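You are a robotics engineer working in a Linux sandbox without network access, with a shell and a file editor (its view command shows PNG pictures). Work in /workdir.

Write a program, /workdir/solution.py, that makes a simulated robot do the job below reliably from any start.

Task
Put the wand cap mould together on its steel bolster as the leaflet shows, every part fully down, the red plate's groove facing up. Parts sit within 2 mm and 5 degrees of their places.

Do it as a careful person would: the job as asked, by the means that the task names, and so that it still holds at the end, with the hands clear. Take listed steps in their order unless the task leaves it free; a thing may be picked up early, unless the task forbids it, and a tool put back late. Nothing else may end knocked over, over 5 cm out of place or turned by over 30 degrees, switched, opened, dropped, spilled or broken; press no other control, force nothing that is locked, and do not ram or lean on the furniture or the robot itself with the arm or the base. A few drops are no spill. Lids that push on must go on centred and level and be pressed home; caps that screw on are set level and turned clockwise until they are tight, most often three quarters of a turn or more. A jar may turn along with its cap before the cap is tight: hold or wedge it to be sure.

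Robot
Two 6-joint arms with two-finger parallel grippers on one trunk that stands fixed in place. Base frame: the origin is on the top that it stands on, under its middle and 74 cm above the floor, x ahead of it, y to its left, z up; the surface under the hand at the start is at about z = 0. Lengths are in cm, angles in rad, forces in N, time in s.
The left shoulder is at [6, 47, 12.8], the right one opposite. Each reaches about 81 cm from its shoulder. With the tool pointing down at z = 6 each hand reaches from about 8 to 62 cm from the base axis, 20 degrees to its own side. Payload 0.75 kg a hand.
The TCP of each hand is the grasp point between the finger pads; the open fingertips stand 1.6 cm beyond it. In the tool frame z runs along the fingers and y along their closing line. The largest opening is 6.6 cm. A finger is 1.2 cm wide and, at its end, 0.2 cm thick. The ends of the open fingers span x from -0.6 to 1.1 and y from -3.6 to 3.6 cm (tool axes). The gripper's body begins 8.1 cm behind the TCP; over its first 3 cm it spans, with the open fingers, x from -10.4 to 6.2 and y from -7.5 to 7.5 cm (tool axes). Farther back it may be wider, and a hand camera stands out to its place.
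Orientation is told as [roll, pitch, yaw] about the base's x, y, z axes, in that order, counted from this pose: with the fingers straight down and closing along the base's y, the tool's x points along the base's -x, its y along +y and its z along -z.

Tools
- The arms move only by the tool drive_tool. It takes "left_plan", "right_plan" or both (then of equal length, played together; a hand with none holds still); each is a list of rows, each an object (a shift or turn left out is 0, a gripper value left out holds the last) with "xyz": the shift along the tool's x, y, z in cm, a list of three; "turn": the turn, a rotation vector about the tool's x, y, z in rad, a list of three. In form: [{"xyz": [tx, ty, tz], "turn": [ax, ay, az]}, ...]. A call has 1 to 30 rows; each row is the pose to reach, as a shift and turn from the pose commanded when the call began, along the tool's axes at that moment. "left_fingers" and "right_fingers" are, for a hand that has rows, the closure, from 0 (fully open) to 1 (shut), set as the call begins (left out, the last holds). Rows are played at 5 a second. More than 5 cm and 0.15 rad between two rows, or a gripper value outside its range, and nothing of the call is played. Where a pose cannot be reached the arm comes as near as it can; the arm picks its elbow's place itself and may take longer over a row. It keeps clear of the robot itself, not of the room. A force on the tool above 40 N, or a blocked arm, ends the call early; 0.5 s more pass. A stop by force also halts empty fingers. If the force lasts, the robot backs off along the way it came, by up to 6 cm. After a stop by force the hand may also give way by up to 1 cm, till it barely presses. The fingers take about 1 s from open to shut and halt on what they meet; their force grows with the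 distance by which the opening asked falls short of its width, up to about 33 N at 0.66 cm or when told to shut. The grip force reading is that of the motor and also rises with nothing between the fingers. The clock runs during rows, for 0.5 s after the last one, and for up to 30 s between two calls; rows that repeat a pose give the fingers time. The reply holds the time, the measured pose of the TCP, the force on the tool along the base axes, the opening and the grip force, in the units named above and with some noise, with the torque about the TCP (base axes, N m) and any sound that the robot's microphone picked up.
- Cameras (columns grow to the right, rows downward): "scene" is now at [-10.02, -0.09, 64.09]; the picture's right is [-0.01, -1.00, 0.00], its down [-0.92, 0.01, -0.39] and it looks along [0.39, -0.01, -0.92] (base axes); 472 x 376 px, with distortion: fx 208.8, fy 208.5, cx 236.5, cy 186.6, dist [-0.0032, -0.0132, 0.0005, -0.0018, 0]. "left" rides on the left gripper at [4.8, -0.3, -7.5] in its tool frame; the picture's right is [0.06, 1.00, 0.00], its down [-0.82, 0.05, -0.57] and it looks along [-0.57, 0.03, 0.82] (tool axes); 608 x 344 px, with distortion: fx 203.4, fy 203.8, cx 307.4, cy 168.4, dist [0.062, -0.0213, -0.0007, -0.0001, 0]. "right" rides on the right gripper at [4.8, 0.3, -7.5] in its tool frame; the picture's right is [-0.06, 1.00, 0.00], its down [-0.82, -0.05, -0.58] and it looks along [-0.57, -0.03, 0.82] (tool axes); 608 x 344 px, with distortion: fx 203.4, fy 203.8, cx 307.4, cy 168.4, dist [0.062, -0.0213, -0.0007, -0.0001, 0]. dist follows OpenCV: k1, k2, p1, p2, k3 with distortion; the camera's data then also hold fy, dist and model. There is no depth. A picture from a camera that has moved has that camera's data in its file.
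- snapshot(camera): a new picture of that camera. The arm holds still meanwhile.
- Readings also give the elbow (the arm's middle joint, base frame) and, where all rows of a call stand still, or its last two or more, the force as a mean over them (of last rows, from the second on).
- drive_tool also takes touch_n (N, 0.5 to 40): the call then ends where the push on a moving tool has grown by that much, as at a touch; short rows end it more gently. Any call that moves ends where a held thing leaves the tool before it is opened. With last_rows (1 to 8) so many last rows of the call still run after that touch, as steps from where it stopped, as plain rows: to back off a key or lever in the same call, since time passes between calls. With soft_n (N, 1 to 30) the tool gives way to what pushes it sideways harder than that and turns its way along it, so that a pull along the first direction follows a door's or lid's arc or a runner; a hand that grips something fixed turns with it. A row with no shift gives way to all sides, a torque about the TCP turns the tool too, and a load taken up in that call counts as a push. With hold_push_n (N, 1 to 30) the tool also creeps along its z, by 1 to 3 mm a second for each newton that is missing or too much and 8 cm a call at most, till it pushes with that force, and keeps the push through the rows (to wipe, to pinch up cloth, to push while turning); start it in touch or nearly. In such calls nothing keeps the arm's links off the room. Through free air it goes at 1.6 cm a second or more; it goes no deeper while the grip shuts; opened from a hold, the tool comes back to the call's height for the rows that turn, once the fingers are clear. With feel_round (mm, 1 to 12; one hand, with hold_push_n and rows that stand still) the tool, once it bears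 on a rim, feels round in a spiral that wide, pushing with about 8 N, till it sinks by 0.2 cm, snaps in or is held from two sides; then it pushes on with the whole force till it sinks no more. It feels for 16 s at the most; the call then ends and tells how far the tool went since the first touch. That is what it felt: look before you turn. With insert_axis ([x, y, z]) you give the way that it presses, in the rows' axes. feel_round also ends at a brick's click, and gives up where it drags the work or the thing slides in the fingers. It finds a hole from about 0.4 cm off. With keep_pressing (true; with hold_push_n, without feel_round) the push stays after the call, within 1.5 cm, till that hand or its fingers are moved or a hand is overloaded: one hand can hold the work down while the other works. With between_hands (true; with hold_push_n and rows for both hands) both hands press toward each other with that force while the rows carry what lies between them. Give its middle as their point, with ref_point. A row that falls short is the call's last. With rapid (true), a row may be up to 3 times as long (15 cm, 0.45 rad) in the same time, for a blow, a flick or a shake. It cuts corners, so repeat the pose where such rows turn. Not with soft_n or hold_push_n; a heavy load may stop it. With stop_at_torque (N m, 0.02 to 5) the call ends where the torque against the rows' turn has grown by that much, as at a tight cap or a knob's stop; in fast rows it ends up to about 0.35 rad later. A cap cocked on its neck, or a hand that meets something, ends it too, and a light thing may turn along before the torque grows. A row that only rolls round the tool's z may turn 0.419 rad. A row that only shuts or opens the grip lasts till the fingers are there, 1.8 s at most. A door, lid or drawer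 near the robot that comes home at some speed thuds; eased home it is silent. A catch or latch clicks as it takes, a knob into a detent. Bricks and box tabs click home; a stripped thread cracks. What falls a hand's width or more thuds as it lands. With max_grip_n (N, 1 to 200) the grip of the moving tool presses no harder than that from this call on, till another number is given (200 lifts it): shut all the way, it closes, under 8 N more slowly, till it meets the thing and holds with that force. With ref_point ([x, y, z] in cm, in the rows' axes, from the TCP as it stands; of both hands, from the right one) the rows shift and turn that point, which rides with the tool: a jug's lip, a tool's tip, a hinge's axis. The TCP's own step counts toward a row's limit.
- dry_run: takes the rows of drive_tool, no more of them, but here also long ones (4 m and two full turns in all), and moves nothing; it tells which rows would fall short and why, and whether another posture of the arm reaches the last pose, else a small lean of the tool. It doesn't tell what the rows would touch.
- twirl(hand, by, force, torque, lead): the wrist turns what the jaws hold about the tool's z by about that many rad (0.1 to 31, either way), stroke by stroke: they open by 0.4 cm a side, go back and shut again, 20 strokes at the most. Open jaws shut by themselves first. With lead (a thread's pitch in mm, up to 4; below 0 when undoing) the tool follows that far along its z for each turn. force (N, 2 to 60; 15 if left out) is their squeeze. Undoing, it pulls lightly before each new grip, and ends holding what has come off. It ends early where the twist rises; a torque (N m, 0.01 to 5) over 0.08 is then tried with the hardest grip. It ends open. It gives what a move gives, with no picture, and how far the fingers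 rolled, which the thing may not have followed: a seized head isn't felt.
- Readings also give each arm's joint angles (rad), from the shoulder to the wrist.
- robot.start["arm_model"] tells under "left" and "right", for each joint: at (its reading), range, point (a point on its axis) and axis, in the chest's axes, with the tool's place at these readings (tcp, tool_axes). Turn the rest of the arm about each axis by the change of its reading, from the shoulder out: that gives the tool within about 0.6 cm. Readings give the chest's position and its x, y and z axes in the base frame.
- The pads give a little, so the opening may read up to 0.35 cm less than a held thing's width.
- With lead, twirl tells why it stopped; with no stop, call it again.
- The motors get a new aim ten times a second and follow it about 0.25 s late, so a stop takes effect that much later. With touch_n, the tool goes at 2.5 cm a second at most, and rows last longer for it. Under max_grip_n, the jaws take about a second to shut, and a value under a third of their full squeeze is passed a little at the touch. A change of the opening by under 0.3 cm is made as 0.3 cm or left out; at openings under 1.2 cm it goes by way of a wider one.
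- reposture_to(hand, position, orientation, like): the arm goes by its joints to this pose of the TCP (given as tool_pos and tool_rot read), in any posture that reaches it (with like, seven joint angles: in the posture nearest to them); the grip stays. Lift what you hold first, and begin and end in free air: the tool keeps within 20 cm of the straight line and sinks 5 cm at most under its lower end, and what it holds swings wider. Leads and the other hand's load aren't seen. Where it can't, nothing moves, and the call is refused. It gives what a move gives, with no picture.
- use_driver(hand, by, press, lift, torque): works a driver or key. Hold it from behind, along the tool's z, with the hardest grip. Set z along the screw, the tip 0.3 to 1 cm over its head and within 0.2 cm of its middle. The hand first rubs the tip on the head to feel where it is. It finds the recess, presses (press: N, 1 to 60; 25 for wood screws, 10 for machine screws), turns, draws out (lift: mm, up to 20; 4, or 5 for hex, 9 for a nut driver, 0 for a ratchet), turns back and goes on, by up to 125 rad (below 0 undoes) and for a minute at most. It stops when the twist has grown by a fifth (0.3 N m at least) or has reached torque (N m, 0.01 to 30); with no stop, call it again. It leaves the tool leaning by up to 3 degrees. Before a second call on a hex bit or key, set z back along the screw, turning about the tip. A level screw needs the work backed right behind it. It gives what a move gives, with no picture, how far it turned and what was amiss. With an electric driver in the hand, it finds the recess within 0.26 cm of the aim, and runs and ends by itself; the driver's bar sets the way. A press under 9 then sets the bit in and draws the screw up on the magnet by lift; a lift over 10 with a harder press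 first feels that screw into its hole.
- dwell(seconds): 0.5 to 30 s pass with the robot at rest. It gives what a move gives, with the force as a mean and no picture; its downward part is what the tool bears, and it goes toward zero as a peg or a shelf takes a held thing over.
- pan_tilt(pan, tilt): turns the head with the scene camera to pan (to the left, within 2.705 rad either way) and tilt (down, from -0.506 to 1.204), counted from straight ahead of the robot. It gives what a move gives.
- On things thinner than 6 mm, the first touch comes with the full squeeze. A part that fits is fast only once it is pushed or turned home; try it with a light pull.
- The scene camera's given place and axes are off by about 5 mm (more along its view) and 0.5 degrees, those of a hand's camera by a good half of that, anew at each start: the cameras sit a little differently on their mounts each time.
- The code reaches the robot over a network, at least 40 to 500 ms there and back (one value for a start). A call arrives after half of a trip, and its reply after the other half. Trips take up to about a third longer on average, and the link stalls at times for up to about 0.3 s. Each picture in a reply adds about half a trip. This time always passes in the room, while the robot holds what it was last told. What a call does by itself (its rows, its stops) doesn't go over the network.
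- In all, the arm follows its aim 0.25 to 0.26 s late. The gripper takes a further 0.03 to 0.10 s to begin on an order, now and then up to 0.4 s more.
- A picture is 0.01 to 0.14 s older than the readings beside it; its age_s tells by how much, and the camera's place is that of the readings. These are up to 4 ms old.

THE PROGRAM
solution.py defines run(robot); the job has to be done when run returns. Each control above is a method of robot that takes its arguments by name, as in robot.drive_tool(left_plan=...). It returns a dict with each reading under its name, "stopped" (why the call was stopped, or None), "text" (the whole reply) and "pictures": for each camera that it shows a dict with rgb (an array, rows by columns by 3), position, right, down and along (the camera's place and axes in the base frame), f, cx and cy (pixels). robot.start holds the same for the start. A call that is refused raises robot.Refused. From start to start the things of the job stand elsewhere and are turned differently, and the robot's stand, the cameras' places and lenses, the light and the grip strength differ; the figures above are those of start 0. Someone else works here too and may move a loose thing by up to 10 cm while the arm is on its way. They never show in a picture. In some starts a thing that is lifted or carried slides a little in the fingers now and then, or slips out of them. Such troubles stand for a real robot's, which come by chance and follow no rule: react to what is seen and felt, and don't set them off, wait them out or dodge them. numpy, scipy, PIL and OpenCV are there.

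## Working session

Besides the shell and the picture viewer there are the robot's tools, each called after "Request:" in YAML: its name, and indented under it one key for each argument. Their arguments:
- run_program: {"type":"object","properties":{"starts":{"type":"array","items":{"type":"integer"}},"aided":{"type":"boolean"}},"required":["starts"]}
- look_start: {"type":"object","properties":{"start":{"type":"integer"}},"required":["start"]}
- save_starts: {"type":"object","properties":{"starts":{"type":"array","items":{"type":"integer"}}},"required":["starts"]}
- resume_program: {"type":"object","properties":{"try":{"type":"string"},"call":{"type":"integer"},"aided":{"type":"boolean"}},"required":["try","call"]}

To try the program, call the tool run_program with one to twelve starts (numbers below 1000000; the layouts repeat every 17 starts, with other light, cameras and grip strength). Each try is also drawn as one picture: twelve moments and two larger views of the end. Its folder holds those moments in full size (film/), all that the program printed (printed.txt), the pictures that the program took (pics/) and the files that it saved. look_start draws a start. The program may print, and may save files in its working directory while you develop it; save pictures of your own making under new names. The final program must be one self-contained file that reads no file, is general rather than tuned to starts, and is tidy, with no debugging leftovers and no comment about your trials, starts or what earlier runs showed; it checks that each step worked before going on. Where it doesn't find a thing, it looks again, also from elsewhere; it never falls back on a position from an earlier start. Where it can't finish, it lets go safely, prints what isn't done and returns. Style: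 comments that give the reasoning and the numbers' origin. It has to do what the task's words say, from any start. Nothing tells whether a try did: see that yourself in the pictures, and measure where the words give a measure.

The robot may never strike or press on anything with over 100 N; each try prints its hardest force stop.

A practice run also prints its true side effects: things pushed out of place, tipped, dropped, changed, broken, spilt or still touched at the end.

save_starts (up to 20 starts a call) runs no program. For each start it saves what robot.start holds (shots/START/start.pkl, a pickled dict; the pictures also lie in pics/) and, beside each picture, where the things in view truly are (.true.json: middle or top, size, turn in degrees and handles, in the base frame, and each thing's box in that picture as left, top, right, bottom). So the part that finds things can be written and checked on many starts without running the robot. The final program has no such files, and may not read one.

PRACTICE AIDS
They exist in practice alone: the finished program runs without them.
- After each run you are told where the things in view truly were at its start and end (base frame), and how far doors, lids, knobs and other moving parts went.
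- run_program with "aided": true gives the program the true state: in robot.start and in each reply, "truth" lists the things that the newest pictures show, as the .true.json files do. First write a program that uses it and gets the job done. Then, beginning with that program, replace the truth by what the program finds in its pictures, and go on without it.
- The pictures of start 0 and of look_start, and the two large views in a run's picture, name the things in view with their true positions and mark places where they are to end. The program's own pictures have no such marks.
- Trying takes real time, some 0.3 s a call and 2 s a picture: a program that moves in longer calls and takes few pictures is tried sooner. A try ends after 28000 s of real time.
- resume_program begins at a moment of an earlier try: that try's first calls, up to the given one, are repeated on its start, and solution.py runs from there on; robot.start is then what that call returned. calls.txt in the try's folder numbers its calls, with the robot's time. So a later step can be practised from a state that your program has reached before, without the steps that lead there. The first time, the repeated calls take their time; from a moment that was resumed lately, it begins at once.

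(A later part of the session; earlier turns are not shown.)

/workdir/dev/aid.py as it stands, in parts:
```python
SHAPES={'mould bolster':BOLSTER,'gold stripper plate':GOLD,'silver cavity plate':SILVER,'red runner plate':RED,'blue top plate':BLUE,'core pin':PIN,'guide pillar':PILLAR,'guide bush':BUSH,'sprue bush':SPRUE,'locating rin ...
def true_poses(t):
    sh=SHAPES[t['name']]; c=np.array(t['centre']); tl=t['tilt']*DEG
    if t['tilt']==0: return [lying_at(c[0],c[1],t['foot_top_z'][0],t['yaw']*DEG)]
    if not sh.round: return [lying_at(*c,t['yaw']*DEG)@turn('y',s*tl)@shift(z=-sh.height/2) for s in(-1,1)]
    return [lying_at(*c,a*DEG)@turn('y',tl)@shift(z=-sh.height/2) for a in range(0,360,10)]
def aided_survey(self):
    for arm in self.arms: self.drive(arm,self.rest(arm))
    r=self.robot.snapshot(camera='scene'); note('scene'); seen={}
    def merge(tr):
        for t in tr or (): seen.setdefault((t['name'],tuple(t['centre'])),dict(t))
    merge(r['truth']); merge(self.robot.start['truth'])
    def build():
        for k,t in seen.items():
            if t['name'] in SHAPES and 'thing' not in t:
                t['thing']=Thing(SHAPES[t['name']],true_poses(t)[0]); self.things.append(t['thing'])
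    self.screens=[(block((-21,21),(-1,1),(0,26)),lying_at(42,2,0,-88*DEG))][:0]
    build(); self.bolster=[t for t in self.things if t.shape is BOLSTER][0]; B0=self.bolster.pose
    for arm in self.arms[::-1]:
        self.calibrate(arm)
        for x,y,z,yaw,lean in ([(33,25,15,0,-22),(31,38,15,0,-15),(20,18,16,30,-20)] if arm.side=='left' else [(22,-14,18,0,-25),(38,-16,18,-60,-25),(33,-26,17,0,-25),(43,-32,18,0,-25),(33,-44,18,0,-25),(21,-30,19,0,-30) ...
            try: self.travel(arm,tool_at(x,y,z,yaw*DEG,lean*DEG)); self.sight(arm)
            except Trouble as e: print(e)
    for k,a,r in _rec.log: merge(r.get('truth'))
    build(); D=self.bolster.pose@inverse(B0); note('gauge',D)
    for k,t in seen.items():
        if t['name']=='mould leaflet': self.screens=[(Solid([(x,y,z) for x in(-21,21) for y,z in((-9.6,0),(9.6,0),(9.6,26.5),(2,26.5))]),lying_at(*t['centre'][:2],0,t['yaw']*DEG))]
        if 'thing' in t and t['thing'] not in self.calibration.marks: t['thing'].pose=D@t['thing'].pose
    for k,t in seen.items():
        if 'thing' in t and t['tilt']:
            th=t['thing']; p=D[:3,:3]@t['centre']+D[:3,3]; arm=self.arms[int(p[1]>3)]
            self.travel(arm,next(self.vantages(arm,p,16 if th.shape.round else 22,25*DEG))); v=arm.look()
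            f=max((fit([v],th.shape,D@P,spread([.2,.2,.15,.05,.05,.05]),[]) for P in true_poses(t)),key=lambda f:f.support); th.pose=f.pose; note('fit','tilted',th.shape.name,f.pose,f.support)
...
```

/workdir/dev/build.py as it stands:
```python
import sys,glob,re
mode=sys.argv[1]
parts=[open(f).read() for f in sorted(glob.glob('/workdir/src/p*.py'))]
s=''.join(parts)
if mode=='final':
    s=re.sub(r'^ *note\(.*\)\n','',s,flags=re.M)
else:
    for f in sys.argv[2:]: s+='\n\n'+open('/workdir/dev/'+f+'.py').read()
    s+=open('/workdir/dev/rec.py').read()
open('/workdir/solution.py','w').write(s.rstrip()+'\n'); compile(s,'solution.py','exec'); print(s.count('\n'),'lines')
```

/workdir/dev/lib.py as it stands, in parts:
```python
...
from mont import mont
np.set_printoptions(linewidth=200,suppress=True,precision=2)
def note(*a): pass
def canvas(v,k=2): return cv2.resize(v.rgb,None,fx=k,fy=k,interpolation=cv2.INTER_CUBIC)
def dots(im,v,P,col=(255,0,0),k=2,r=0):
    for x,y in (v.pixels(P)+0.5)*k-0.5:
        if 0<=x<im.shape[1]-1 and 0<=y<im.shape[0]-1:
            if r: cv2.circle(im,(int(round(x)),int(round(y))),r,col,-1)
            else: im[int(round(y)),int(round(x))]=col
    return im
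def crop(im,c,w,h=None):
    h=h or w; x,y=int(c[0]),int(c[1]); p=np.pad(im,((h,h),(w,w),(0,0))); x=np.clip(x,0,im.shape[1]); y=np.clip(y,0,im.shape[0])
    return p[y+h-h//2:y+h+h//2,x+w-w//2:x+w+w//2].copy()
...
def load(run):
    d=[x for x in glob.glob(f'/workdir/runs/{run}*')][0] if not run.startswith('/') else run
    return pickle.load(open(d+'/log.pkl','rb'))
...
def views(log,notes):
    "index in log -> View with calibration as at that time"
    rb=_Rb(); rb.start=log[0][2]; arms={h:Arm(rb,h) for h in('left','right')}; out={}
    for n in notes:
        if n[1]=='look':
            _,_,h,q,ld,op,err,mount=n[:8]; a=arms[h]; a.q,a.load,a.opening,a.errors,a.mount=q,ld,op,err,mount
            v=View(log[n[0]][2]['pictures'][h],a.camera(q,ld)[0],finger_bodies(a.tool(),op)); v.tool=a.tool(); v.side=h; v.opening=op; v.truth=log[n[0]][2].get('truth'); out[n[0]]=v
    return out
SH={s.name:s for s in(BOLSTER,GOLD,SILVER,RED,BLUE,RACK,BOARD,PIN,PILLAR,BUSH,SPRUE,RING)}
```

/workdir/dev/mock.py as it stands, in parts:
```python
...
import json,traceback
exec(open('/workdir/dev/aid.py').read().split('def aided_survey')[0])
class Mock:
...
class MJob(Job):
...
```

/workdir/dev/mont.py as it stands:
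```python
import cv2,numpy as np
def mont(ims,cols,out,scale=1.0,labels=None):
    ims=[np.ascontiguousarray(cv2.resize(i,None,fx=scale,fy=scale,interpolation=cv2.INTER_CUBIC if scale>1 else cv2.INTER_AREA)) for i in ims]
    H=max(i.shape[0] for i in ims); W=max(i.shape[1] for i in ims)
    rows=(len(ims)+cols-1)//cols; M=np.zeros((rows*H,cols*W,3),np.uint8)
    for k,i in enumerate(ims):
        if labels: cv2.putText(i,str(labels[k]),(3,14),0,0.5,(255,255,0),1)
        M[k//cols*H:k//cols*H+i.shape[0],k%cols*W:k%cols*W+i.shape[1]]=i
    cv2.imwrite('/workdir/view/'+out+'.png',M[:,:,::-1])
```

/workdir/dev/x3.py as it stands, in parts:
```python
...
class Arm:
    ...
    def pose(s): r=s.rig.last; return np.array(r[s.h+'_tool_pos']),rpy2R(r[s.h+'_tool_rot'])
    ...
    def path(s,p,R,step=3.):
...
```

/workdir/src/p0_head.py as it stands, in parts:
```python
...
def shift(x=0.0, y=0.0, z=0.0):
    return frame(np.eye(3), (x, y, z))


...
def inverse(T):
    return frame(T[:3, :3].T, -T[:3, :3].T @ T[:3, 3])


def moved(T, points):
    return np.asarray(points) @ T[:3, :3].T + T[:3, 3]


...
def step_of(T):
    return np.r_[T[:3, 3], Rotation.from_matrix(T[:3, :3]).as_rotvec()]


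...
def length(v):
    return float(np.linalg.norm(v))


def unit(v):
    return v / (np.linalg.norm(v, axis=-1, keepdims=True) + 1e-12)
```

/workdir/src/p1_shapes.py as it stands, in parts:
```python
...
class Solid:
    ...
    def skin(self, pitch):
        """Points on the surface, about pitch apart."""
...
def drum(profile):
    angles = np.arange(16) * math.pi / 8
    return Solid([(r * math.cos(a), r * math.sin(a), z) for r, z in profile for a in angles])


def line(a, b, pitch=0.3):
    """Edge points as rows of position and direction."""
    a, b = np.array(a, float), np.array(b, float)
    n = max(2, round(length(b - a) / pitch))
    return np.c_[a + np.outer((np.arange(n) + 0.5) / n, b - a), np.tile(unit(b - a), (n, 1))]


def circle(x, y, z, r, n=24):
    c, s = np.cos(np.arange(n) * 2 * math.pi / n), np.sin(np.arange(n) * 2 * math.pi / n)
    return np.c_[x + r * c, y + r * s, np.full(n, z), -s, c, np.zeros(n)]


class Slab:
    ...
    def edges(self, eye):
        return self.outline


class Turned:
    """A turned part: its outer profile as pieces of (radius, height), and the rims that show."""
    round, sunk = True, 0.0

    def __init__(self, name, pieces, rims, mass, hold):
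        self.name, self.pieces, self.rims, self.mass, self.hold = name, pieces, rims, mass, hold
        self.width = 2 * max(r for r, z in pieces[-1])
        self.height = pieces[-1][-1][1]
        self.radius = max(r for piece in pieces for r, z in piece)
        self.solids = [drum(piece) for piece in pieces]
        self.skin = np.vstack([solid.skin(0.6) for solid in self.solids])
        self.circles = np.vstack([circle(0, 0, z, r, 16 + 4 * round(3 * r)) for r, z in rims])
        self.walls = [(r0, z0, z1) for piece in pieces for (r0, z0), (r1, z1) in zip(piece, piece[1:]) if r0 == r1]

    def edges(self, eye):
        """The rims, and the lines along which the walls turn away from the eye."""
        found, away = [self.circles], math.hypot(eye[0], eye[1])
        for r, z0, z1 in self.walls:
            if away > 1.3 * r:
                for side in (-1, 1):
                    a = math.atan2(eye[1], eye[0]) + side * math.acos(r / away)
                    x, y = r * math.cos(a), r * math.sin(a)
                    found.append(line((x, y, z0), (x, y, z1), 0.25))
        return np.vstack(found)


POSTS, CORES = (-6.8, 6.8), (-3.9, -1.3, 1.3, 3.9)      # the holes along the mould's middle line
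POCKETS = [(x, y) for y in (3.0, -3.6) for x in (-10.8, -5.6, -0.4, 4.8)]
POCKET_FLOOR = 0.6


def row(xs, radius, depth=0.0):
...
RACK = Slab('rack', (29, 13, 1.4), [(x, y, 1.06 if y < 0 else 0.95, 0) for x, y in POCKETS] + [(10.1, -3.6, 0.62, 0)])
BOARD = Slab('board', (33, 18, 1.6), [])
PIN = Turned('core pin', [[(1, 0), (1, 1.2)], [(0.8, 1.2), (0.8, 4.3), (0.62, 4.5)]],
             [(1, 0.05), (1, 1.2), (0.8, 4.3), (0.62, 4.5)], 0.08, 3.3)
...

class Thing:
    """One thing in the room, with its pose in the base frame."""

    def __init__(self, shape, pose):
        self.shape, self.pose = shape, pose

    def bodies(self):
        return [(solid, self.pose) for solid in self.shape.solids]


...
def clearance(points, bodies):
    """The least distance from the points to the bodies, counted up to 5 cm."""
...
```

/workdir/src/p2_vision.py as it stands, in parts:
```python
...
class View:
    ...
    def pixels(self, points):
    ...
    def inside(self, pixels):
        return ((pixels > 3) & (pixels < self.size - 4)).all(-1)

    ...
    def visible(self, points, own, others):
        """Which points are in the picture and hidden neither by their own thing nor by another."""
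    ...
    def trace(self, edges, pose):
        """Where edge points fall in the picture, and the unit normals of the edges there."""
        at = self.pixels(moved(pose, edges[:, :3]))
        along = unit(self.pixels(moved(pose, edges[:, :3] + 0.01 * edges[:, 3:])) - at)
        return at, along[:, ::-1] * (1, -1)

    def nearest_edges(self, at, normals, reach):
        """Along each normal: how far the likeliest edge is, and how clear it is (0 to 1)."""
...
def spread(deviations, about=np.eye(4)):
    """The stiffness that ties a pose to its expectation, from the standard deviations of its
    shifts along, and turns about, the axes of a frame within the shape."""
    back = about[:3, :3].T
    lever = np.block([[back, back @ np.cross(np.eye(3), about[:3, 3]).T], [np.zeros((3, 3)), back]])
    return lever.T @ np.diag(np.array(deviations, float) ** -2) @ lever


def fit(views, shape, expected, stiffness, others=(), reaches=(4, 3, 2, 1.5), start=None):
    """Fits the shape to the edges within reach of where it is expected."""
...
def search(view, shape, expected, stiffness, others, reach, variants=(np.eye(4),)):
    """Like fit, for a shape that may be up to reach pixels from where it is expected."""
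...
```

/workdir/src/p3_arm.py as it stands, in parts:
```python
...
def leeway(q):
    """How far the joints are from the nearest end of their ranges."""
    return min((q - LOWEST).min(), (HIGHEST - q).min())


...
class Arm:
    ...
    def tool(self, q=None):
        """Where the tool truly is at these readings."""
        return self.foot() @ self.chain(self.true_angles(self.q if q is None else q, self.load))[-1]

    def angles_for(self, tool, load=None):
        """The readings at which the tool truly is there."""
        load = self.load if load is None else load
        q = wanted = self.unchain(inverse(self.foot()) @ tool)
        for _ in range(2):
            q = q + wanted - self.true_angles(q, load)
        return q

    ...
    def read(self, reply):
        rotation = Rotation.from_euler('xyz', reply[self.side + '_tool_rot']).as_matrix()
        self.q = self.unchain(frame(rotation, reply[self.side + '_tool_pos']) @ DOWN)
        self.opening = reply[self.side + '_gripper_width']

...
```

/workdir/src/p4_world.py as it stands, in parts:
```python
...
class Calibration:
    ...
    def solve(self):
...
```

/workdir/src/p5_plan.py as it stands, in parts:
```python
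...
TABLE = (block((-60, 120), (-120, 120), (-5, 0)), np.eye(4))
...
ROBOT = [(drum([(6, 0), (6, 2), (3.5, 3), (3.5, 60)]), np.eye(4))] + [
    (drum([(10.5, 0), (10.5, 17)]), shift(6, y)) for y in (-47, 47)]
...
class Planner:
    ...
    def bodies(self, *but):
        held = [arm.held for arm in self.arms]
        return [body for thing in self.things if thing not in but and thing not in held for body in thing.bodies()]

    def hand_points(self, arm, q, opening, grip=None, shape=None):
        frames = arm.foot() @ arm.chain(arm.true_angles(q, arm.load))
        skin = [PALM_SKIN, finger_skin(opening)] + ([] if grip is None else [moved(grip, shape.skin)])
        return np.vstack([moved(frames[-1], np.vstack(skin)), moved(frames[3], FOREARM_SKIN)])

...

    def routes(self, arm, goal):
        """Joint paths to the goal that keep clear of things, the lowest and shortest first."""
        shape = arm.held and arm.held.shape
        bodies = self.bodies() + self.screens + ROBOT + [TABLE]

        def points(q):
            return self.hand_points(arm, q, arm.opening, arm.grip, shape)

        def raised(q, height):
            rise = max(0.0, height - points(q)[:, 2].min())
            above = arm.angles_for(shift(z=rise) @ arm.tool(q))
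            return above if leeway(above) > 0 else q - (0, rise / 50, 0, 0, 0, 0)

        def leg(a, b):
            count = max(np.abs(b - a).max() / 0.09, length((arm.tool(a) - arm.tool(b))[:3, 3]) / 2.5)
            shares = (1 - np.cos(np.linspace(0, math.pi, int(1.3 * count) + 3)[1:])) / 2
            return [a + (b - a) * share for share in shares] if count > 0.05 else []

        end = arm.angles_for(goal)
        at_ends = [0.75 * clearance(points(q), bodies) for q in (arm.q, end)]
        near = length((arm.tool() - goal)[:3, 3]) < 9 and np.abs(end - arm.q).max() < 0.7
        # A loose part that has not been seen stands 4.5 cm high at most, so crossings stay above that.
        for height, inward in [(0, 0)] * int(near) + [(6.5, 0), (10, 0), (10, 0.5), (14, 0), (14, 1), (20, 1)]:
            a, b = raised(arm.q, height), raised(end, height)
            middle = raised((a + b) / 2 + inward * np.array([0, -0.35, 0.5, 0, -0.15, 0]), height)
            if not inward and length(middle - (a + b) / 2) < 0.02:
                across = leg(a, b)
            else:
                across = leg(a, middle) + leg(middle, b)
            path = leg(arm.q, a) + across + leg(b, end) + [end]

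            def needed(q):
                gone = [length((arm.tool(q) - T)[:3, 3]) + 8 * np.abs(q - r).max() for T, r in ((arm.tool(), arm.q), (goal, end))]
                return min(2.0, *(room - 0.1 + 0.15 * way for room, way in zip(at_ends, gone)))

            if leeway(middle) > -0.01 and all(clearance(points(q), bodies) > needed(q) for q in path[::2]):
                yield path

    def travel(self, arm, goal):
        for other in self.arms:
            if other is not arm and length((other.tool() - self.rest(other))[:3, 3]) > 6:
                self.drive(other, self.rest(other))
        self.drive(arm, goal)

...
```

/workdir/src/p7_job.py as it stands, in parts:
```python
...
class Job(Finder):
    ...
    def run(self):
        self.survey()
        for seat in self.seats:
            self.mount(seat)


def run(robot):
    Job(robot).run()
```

View /workdir/view/a.png

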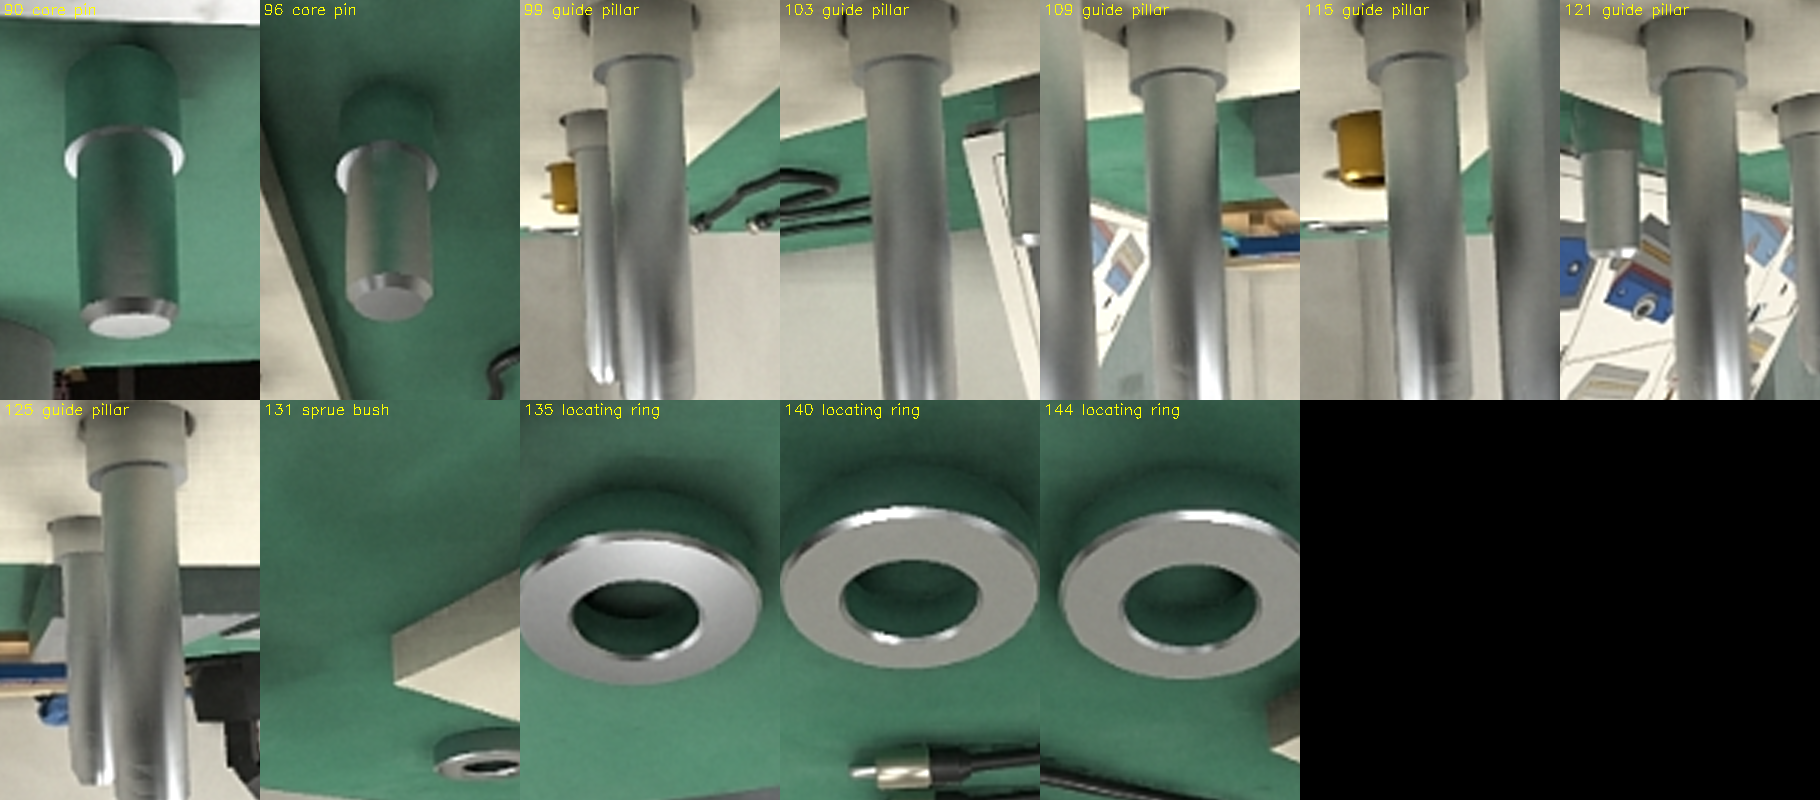

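```bash
cd /workdir && cat > dev/an12.py <<'E'
exec(open('/workdir/dev/lib.py').read())
log,notes=load('014_start0'); V=views(log,notes); ims=[];lab=[]
def rect(v,P,sh,S=70,W=3.6,H=8):
    e=v.pose[:3,3]-P[:3,3]; u=unit(np.array([-e[1],e[0],0]))
    a,b=np.meshgrid((np.arange(int(W*S))-W*S/2)/S,(H-0.5)-np.arange(int(H*S))/S)
    pts=P[:3,3]+a[...,None]*u+b[...,None]*np.array([0,0,1.])
    px=v.pixels(pts).astype(np.float32); im=cv2.remap(v.rgb,px,None,cv2.INTER_CUBIC)
    im=np.clip(im*1.3,0,255).astype(np.uint8)
    for z in np.arange(0,H-0.5,0.5):
        y=int((H-0.5-z)*S); im[y,:20 if z%1 else 34]=(255,0,0); im[y,-20:]=(255,0,0)
    for pc in sh.pieces:
        for r,z in pc:
            for s in(-1,1): cv2.circle(im,(int(W*S/2+s*r*S),int((H-0.5-z)*S)),2,(255,255,0),-1)
    return im
for n in notes:
    if n[1]=='side' and n[0] in(90,96,99,103,109,121,140):
        v=V[n[0]]; sh=SH[n[2]]; f=search(v,sh,n[3],spread([.4,.4,.1,.002,.002,.01]),[],10); print(n[0],f.support,step_of(inverse(n[3])@f.pose)[:3],v.pose[2,3])
        ims.append(rect(v,f.pose,sh)); lab.append(f'{n[0]} {n[2]}')
mont(ims,7,'a',1,lab)
E
python dev/an12.py
```

```text
90 0.8323914 [-0.12  0.1  -0.14] 7.1875226101104515
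96 0.65605193 [-0.1  -0.02 -0.02] 9.62033732252944
99 0.76784813 [ 0.26  0.01 -0.  ] 5.633096154340823
103 0.70928895 [0.16 0.18 0.03] 5.6184389907490475
109 0.57198775 [-0.23 -0.14  0.18] 5.422108066986648
121 0.7116562 [-0.34 -0.03  0.14] 5.328352688616448
140 0.5734979 [ 0.43 -0.11 -0.14] 7.6137800347297055
```

View /workdir/view/a.png

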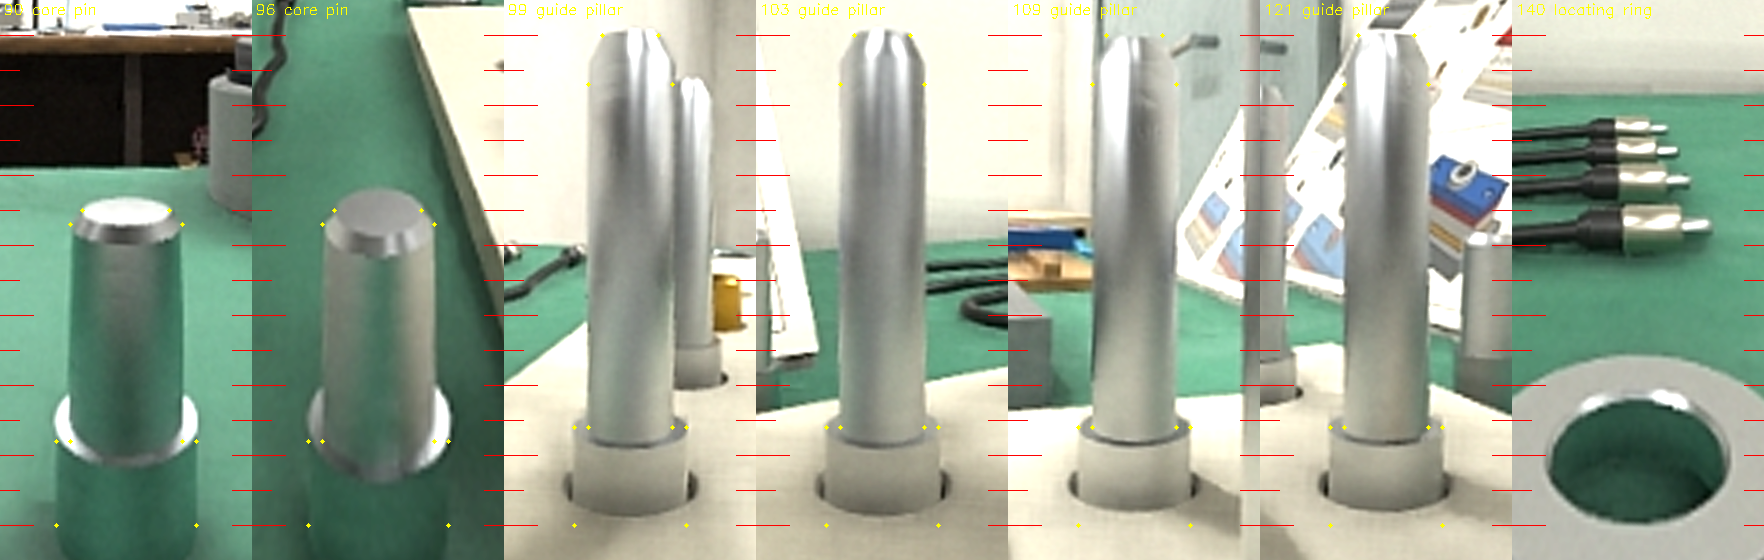

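```bash
cd /workdir && cat > dev/an13.py <<'E'
exec(open('/workdir/dev/lib.py').read())
exec(open('/workdir/dev/aid.py').read().split('def aided_survey')[0])
from scipy.optimize import least_squares
log,notes=load('014_start0'); V=views(log,notes)
tr={}
for k,a,r in log:
    for t in r.get('truth') or (): tr.setdefault((t['name'],tuple(t['centre'])),t)
things=[Thing(SHAPES[t['name']],true_poses(t)[0]) for t in tr.values() if t['name'] in SHAPES]
mk={'core pin':(lambda p:Turned('core pin',[[(p[0],0),(p[0],p[1])],[(p[2],p[1]),(p[2],p[3]),(p[4],4.5)]],[(p[0],p[1]),(p[2],p[1]+0.01),(p[2],p[3]),(p[4],4.5)],0,0),[1,1.5,0.8,4.3,0.62]),
 'guide pillar':(lambda p:Turned('guide pillar',[[(p[0],0),(p[0],p[1])],[(p[2],p[1]),(p[2],p[3]),(p[4],7)]],[(p[0],p[1]),(p[2],p[1]+0.01),(p[4],7)],0,0),[.8,1.4,0.6,6.5,0.4]),
 'locating ring':(lambda p:Turned('r',[[(p[0],0),(p[0],p[1])]],[(p[0],p[1]),(p[2],p[1])],0,0),[2.3,1.1,1.25]),
 'guide bush':(lambda p:Turned('r',[[(p[0],0),(p[0],2.2)]],[(p[0],0.03),(p[0],p[1]),(p[2],p[1])],0,0),[.85,2.15,.63])}
ims=[];lab=[]
for name,(make,p) in mk.items():
    p=np.array(p,float); obs=[]
    for th in things:
        if th.shape.name==name:
            for i,v in V.items():
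                c=moved(th.pose,(0,0,th.shape.height/2))
                if i>45 and length(c-v.pose[:3,3])<21 and v.inside(v.pixels(c)):
                    oth=[b for t in things if t is not th for b in t.bodies() if not(t.shape is RACK and name=='guide bush' and 0)]
                    f=search(v,make(p),th.pose,spread([.3,.3,.1,.002,.002,.01]),oth,8)
                    if f.support>0.55 and f.count>25: obs.append([v,f.pose,th.pose,oth,i])
    for it in range(4):
        H=np.eye(len(p))/0.2**2; g=np.zeros(len(p)); sh=make(p); shs=[make(p+0.002*e) for e in np.eye(len(p))]
        for o in obs:
            v,P,P0,oth,i=o; f=fit([v],sh,P0,spread([.3,.3,.1,.002,.002,.01]),oth,(2,1.5,1.5),P); o[1]=P=f.pose
            eye=moved(inverse(P),v.pose[:3,3]); E=sh.edges(eye); vis=v.visible(moved(P,E[:,:3]),[(s,P) for s in sh.solids],oth)
            Es=[s.edges(eye) for s in shs]
            if any(len(x)!=len(E) for x in Es): continue
            at,n=v.trace(E[vis],P); d,c=v.nearest_edges(at,n,2)
            J=np.array([((v.pixels(moved(P,x[vis,:3]))-at)*n).sum(1)/0.002 for x in Es]).T
            K=np.array([((v.pixels(moved(P,E[vis,:3]+0.002*e))-at)*n).sum(1)/0.002 for e in np.eye(3)]).T
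            w=c/(1+(d/0.5)**2); A=np.linalg.inv(K.T@(K*w[:,None])+np.diag([.3,.3,.1])**1*0+np.diag(np.array([.3,.3,.1])**-2)); B=J.T@(K*w[:,None])
            H+=J.T@(J*w[:,None])-B@A@B.T; g+=J.T@(w*d)-B@A@(K.T@(w*d))
        p=p+np.linalg.solve(H,g)
    print(name,len(obs),p.round(3),np.sqrt(np.diag(np.linalg.inv(H))).round(3))
    for v,P,P0,oth,i in sorted(obs,key=lambda o:length((o[0].pose-o[1])[:3,3]))[:4]:
        im=canvas(v,4); dots(im,v,moved(P,v.edges(make(p),P,oth)[:,:3]),k=4,r=1); ims.append(crop(im,v.pixels(moved(P,(0,0,make(p).height/2)))*4,300,400)); lab.append(str(i))
mont(ims,6,'a',1,lab)
E
sed -i 's/np.set_printoptions(linewidth=200,suppress=True,precision=2)/np.set_printoptions(linewidth=200,suppress=True,precision=3)/' dev/lib.py; python dev/an13.py
```

```text
core pin 8 [1.002 1.54  0.805 4.301 0.621] [0.009 0.026 0.007 0.009 0.012]
guide pillar 13 [0.811 1.427 0.607 6.5   0.393] [0.007 0.036 0.005 0.2   0.011]
locating ring 1 [2.283 1.093 1.249] [0.051 0.149 0.035]
guide bush 1 [0.856 2.153 0.63 ] [0.038 0.127 0.2  ]
```

View /workdir/view/a.png

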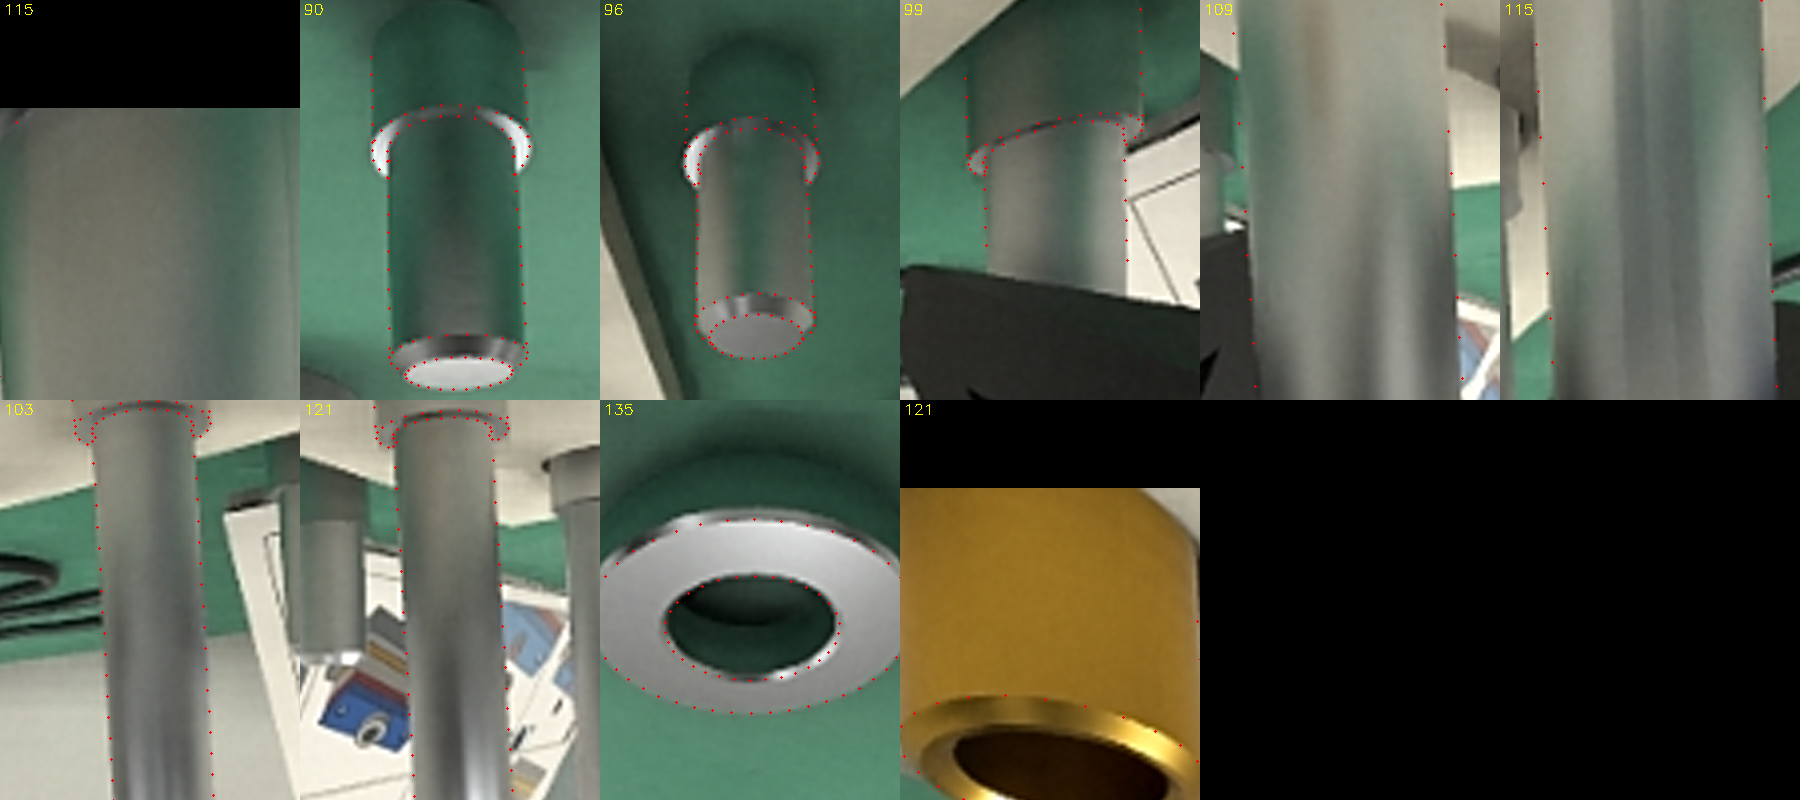

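```bash
cd /workdir && python - <<'E'
s=open('src/p1_shapes.py').read()
a=s.index('class Turned:'); b=s.index('POSTS, CORES')
s=s[:a]+'''class Turned:
    """A turned part: its outer profile as convex pieces of (radius, height), and its sharp rims.
    A rounded shoulder shows only where it forms the outline."""
    round = True

    def __init__(self, name, pieces, rims, mass, hold, shoulder=None, sunk=0.0):
        self.name, self.pieces, self.mass, self.hold, self.sunk = name, pieces, mass, hold, sunk
        self.width = 2 * max(r for r, z in pieces[-1])
        self.height = pieces[-1][-1][1]
        self.radius = max(r for piece in pieces for r, z in piece)
        self.solids = [drum(piece) for piece in pieces]
        self.skin = np.vstack([solid.skin(0.6) for solid in self.solids])
        self.rims = np.vstack([circle(0, 0, z, r, 20 + 4 * round(3 * r)) for r, z in rims])
        self.shoulder = circle(0, 0, shoulder[1], shoulder[0], 32) if shoulder else np.zeros((0, 6))
        self.walls = [(r0, z0, z1) for piece in pieces for (r0, z0), (r1, z1) in zip(piece, piece[1:]) if r0 == r1]

    def edges(self, eye):
        """The rims, and the lines along which the walls turn away from the eye."""
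        rim = self.shoulder[:, :2]
        found, away = [self.rims, self.shoulder[((eye[:2] - rim) * rim).sum(1) < 0]], math.hypot(eye[0], eye[1])
        for r, z0, z1 in self.walls:
            if away > 1.3 * r:
                pitch = 0.15 * length(eye) / away       # foreshortened walls get fewer points
                for side in (-1, 1):
                    a = math.atan2(eye[1], eye[0]) + side * math.acos(r / away)
                    x, y = r * math.cos(a), r * math.sin(a)
                    found.append(line((x, y, z0), (x, y, z1), pitch))
        return np.vstack(found)


'''+s[b:]
a=s.index("PIN = Turned"); b=s.index("class Thing")
s=s[:a]+'''PIN = Turned('core pin', [[(1, 0), (1, 1.55)], [(0.8, 1.55), (0.8, 4.3), (0.62, 4.5)]],
             [(1, 0.05), (1, 1.55), (0.8, 1.56), (0.8, 4.3), (0.62, 4.5)], 0.08, 3.3)
PILLAR = Turned('guide pillar', [[(0.8, 0), (0.8, 1.45)], [(0.6, 1.45), (0.6, 6.5), (0.39, 7)]],
                [(0.8, 0.05), (0.8, 1.45), (0.6, 1.46), (0.39, 7)], 0.07, 5.3, shoulder=(0.6, 6.5))
BUSH = Turned('guide bush', [[(0.85, 0), (0.85, 2.2)]], [(0.85, 0.05), (0.85, 2.13), (0.63, 2.13)], 0.02, 1.8, sunk=2.2)
SPRUE = Turned('sprue bush', [[(0.5, 0), (0.5, 1.2)], [(1.2, 1.2), (1.2, 2.8)]], [(1.2, 1.2), (1.2, 2.8)], 0.06, 2.25)
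RING = Turned('locating ring', [[(2.3, 0), (2.3, 1.1)]], [(2.3, 0.05), (2.28, 1.08), (1.27, 1.08)], 0.1, 0.95)


'''+s[b:]
open('src/p1_shapes.py','w').write(s)
E
cat > /tmp/dbg.py <<'E'
import sys; sys.argv=['x']
exec(open('/workdir/dev/mock.py').read())
for k in (2,11,13):
    np.random.seed(k); r=Mock(k); j=MJob(r); r.arms={a.side:a for a in j.arms}
    od=j.drive
    def drive(arm,goal):
        try: od(arm,goal)
        except Trouble:
            end=arm.angles_for(goal); print(k,arm.side,'q',arm.q,'end',end,arm.tool()[:3,3],goal[:3,3],arm.held and arm.held.shape.name)
            for q in(arm.q,end):
                P=j.hand_points(arm,q,arm.opening,arm.grip,arm.held and arm.held.shape)
                print([(t.shape.name,round(clearance(P,t.bodies()),2)) for t in j.things if t is not arm.held and clearance(P,t.bodies())<3],clearance(P,j.screens),clearance(P,ROBOT),clearance(P,[TABLE]))
            raise
    j.drive=drive
    try: j.run()
    except Trouble as e: print(e)
E
export OMP_NUM_THREADS=1 OPENBLAS_NUM_THREADS=1; python /tmp/dbg.py
```

```text
2 right q [ 0.967  0.033  2.078 -0.002  1.24  -0.009] end [1.114 0.657 1.082 0.108 1.221 2.604] [ 22.243 -23.51    7.593] [29.019  4.397  8.293] core pin
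[] 5.0 5.0 3.4998674193513066
[('bolster', np.float64(1.8)), ('guide pillar', np.float64(1.28))] 5.0 5.0 4.199999999999998
no clear way for the right arm
11 right q [ 0.901 -0.296  2.433  0.018  1.214  0.073] end [0.987 0.445 1.446 0.21  1.178 1.891] [ 17.009 -32.564   7.593] [29.454 -4.512  8.293] core pin
[] 5.0 2.8610707170118186 3.499748843638991
[('bolster', np.float64(1.8)), ('guide pillar', np.float64(1.28))] 5.0 5.0 4.199999999999999
no clear way for the right arm
13 left q [-0.1   -0.202  2.375 -0.034  1.176 -0.136] end [ 1.318  0.377  1.426 -0.034  1.546 -0.161] [26.297 49.674  6.843] [17.069  6.78  12.043] red plate
[] 5.0 0.8421978188405781 5.0
[] 5.0 4.963402909639828 5.0
no clear way for the left arm
```

```bash
cd /workdir && python - <<'E'
s=open('src/p5_plan.py').read()
a=s.index("    def routes"); b=s.index("    def travel")
s=s[:a]+'''    def routes(self, arm, goal):
        """Joint paths to the goal that keep clear of things, the lowest and shortest first:
        straight up, across, and straight down."""
        bodies = self.bodies() + self.screens + [TABLE]

        def points(q):
            return self.hand_points(arm, q, arm.opening, arm.grip, arm.held and arm.held.shape)

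        def raised(q, height):
            rise = max(0.0, height - points(q)[:, 2].min())
            above = arm.angles_for(shift(z=rise) @ arm.tool(q))
            return above if leeway(above) > 0 else q - (0, rise / 50, 0, 0, 0, 0)

        def leg(a, b):
            count = max(np.abs(b - a).max() / 0.09, length((arm.tool(a) - arm.tool(b))[:3, 3]) / 2.5)
            shares = (1 - np.cos(np.linspace(0, math.pi, int(1.3 * count) + 3)[1:])) / 2
            return [a + (b - a) * share for share in shares] if count > 0.05 else []

        def clear(path, room):
            return all(clearance(P, bodies) > room and clearance(P, ROBOT) > -0.5 for P in map(points, path[::2]))

        end = arm.angles_for(goal)
        leaving, arriving = (min(1.8, 0.7 * clearance(points(q), bodies) - 0.1) for q in (arm.q, end))
        if length((arm.tool() - goal)[:3, 3]) < 9 and np.abs(end - arm.q).max() < 0.7:
            if clear(leg(arm.q, end), min(leaving, arriving)):
                yield leg(arm.q, end) + [end]
        # A loose part that has not been seen stands 4.5 cm high at most, so crossings stay above that.
        for height, inward in (6.5, 0), (10, 0), (10, 0.5), (14, 0), (14, 1), (20, 1):
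            a, b = raised(arm.q, height), raised(end, height)
            middle = raised((a + b) / 2 + inward * np.array([0, -0.35, 0.5, 0, -0.15, 0]), height)
            across = leg(a, b) if length(middle - (a + b) / 2) < 0.02 else leg(a, middle) + leg(middle, b)
            if leeway(middle) > -0.01 and clear(across, 1.8) and clear(leg(arm.q, a), leaving) and clear(leg(b, end), arriving):
                yield leg(arm.q, a) + across + leg(b, end) + [end]

'''+s[b:]
open('src/p5_plan.py','w').write(s)
E
export OMP_NUM_THREADS=1 OPENBLAS_NUM_THREADS=1; python dev/build.py dev aid; (python dev/mock.py 2 3 4 5 8 > /tmp/m1.txt &  python dev/mock.py 9 11 12 13 > /tmp/m2.txt; wait); cat /tmp/m1.txt /tmp/m2.txt
```

```text
1276 lines
2 ok t=946 calls=430 pics=88 cpu=35 guipi:r27 guipi:r12 corpi:r12 corpi:r12 corpi:r12 corpi:r12 golpl:l12 silpl:l12 guibu:l12 guibu:r12 redpl:l12 blupl:l12 sprbu:r12 locri:r12
3 ok t=985 calls=441 pics=88 cpu=35 guipi:r27 guipi:r12 corpi:r20 corpi:r12 corpi:r12 corpi:r-6 golpl:l12 silpl:l12 guibu:r35 guibu:r12 redpl:l12 blupl:l12 sprbu:r12 locri:r12
4 ok t=945 calls=431 pics=87 cpu=30 guipi:r12 guipi:r12 corpi:r12 corpi:r12 corpi:r12 corpi:r27 golpl:l12 silpl:r4 guibu:r12 guibu:r12 redpl:l12 blupl:l12 sprbu:r12 locri:r12
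5 ok t=982 calls=437 pics=88 cpu=32 guipi:r27 guipi:r12 corpi:r12 corpi:r12 corpi:r12 corpi:r12 golpl:l12 silpl:l12 guibu:r27 guibu:r12 redpl:l12 blupl:l12 sprbu:r27 locri:r-7
8 ok t=951 calls=435 pics=88 cpu=25 guipi:r27 guipi:r12 corpi:r20 corpi:r12 corpi:r20 corpi:r27 golpl:l4 silpl:l12 guibu:r27 guibu:r12 redpl:l4 blupl:l12 sprbu:r12 locri:r45
9 ok t=918 calls=426 pics=86 cpu=24 guipi:r20 guipi:r12 corpi:r12 corpi:r12 corpi:r12 corpi:r12 golpl:l12 silpl:l6 guibu:r20 guibu:r12 redpl:l12 blupl:l12 sprbu:r12 locri:r37
11 TROUBLE the core pin cannot be stood up t=239 calls=99 pics=26 cpu=7 guipi:r12 guipi:r12 corpi:r12
12 ok t=993 calls=457 pics=93 cpu=33 guipi:r12 guipi:r12 corpi:r12 corpi:r12 corpi:r12 corpi:r-50 corpi:r12 golpl:l12 silpl:l18 guibu:r12 guibu:r12 redpl:l12 blupl:l12 sprbu:r12 locri:r4
13 ok t=935 calls=430 pics=85 cpu=35 guipi:l27 guipi:r12 corpi:l12 corpi:l12 corpi:r44 corpi:r20 golpl:l12 silpl:l12 guibu:r44 guibu:r20 redpl:l12 blupl:l12 sprbu:r20 locri:r20
```

Request:
run_program:
  starts: [1,10]
  aided: true

```text
start 1: the program ran to its end; ended at 1062 s after 684 calls; force stops 0; side effects: none; picture: runs/015_start1/film.png
truly, at the start (base frame, cm): mould bolster middle [29.3, 2.8, 1.2], turned -78.0 degrees; gold stripper plate middle [34.3, 36.2, 2.1], turned -1.0 degrees; silver cavity plate middle [34.0, 19.2, 2.7], turned -1.0 degrees; red runner plate middle [34.5, 44.7, 2.1], turned -1.0 degrees; blue top plate middle [34.2, 27.7, 2.3], turned -1.0 degrees; core pin middle [32.6, -47.4, 2.3], turned 16.0 degrees; core pin middle [40.8, 4.4, 2.3], turned 48.0 degrees; core pin middle [15.5, -34.2, 2.3], turned -44.0 degrees; core pin middle [21.1, -34.4, 2.3], turned -180.0 degrees; guide pillar middle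 [35.2, -13.1, 4.1], turned -89.0 degrees; guide bush middle [35.4, -23.5, 1.7], turned -89.0 degrees; guide pillar middle [35.3, -18.3, 4.1], turned -89.0 degrees; guide bush middle [42.7, -34.9, 1.1], turned -5.0 degrees; sprue bush middle [10.7, -23.9, 1.4], turned -153.0 degrees; locating ring middle [41.7, -16.2, 0.6], turned -59.0 degrees; plate board middle [34.2, 31.9, 0.8], turned -91.0 degrees
truly, at the end (base frame, cm): mould bolster middle [29.3, 2.8, 1.2], turned -78.0 degrees; gold stripper plate middle [29.3, 2.8, 2.9], turned -78.0 degrees; silver cavity plate middle [29.2, 2.8, 4.5], turned 102.0 degrees; red runner plate middle [29.2, 2.8, 6.1], turned -78.0 degrees; blue top plate middle [29.2, 2.8, 7.3], turned 102.0 degrees; guide pillar middle [30.6, -3.9, 4.3], turned -168.0 degrees; sprue bush middle [29.2, 2.8, 8.1], turned 108.0 degrees; locating ring middle [29.2, 2.6, 9.4], turned 177.0 degrees; core rack middle [32.4, -24.0, 0.7], turned -89.0 degrees; mould leaflet middle [60.5, 2.3, 13.3], turned -91.0 degrees; blue hose plug middle [47.1, 50.2, 0.7], turned 180.0 degrees; plate board middle [34.2, 31.9, 0.8], turned -91.0 degrees; black air hose middle [49.3, -34.5, 0.4]; blue air hose middle [49.3, 39.0, 0.4]; blue hose plug middle [55.6, 50.2, 0.7], turned 180.0 degrees; black air hose middle [57.8, -34.5, 0.4]
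real 844 s, cpu 47 s

start 10: the program ran to its end; ended at 1071 s after 726 calls; force stops 0; side effects: none; picture: runs/015_start10/film.png
truly, at the start (base frame, cm): mould bolster middle [32.8, 3.7, 1.2], turned -89.0 degrees; gold stripper plate middle [34.8, 36.0, 2.1], turned 0.0 degrees; silver cavity plate middle [34.8, 19.0, 2.7], turned 0.0 degrees; red runner plate middle [34.8, 44.5, 2.1], turned 0.0 degrees; blue top plate middle [34.8, 27.5, 2.3], turned 0.0 degrees; core pin middle [25.5, 4.8, 2.3], turned 3.0 degrees; core pin middle [41.3, -5.2, 2.3], turned -159.0 degrees; core pin middle [24.9, -26.0, 2.3], turned -173.0 degrees; core pin middle [12.0, -32.7, 2.3], turned -116.0 degrees; guide pillar middle [36.8, -14.5, 4.1], turned -90.0 degrees; guide bush middle [36.8, -24.9, 1.7], turned -90.0 degrees; guide pillar middle [36.8, -19.7, 4.1], turned -90.0 degrees; guide bush middle [13.0, -7.7, 1.1], turned 99.0 degrees; sprue bush middle [13.1, -24.4, 1.4], turned -9.0 degrees; locating ring middle [29.7, -18.9, 2.0], turned -111.0 degrees; core rack middle [33.8, -25.3, 0.7], turned -90.0 degrees
truly, at the end (base frame, cm): mould bolster middle [32.8, 3.7, 1.2], turned -89.0 degrees; gold stripper plate middle [32.8, 3.7, 2.9], turned 91.0 degrees; silver cavity plate middle [32.8, 3.7, 4.5], turned 91.0 degrees; red runner plate middle [32.8, 3.7, 6.1], turned 91.0 degrees; blue top plate middle [32.9, 3.8, 7.3], turned 91.0 degrees; guide pillar middle [32.7, 10.5, 4.3], turned 179.0 degrees; guide pillar middle [33.0, -3.1, 4.3], turned -179.0 degrees; sprue bush middle [32.9, 3.8, 8.1], turned -165.0 degrees; locating ring middle [32.9, 3.8, 8.6], turned 61.0 degrees; core rack middle [33.9, -25.2, 0.7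], turned -90.0 degrees; mould leaflet middle [59.7, 5.8, 13.3], turned -83.0 degrees; blue hose plug middle [47.1, 50.2, 0.7], turned 180.0 degrees; plate board middle [34.8, 31.7, 0.8], turned -90.0 degrees; blue hose plug middle [51.5, 50.2, 0.7], turned -180.0 degrees; black air hose middle [49.3, -34.5, 0.4]; blue air hose middle [49.3, 39.1, 0.4]
real 836 s, cpu 56 s
```

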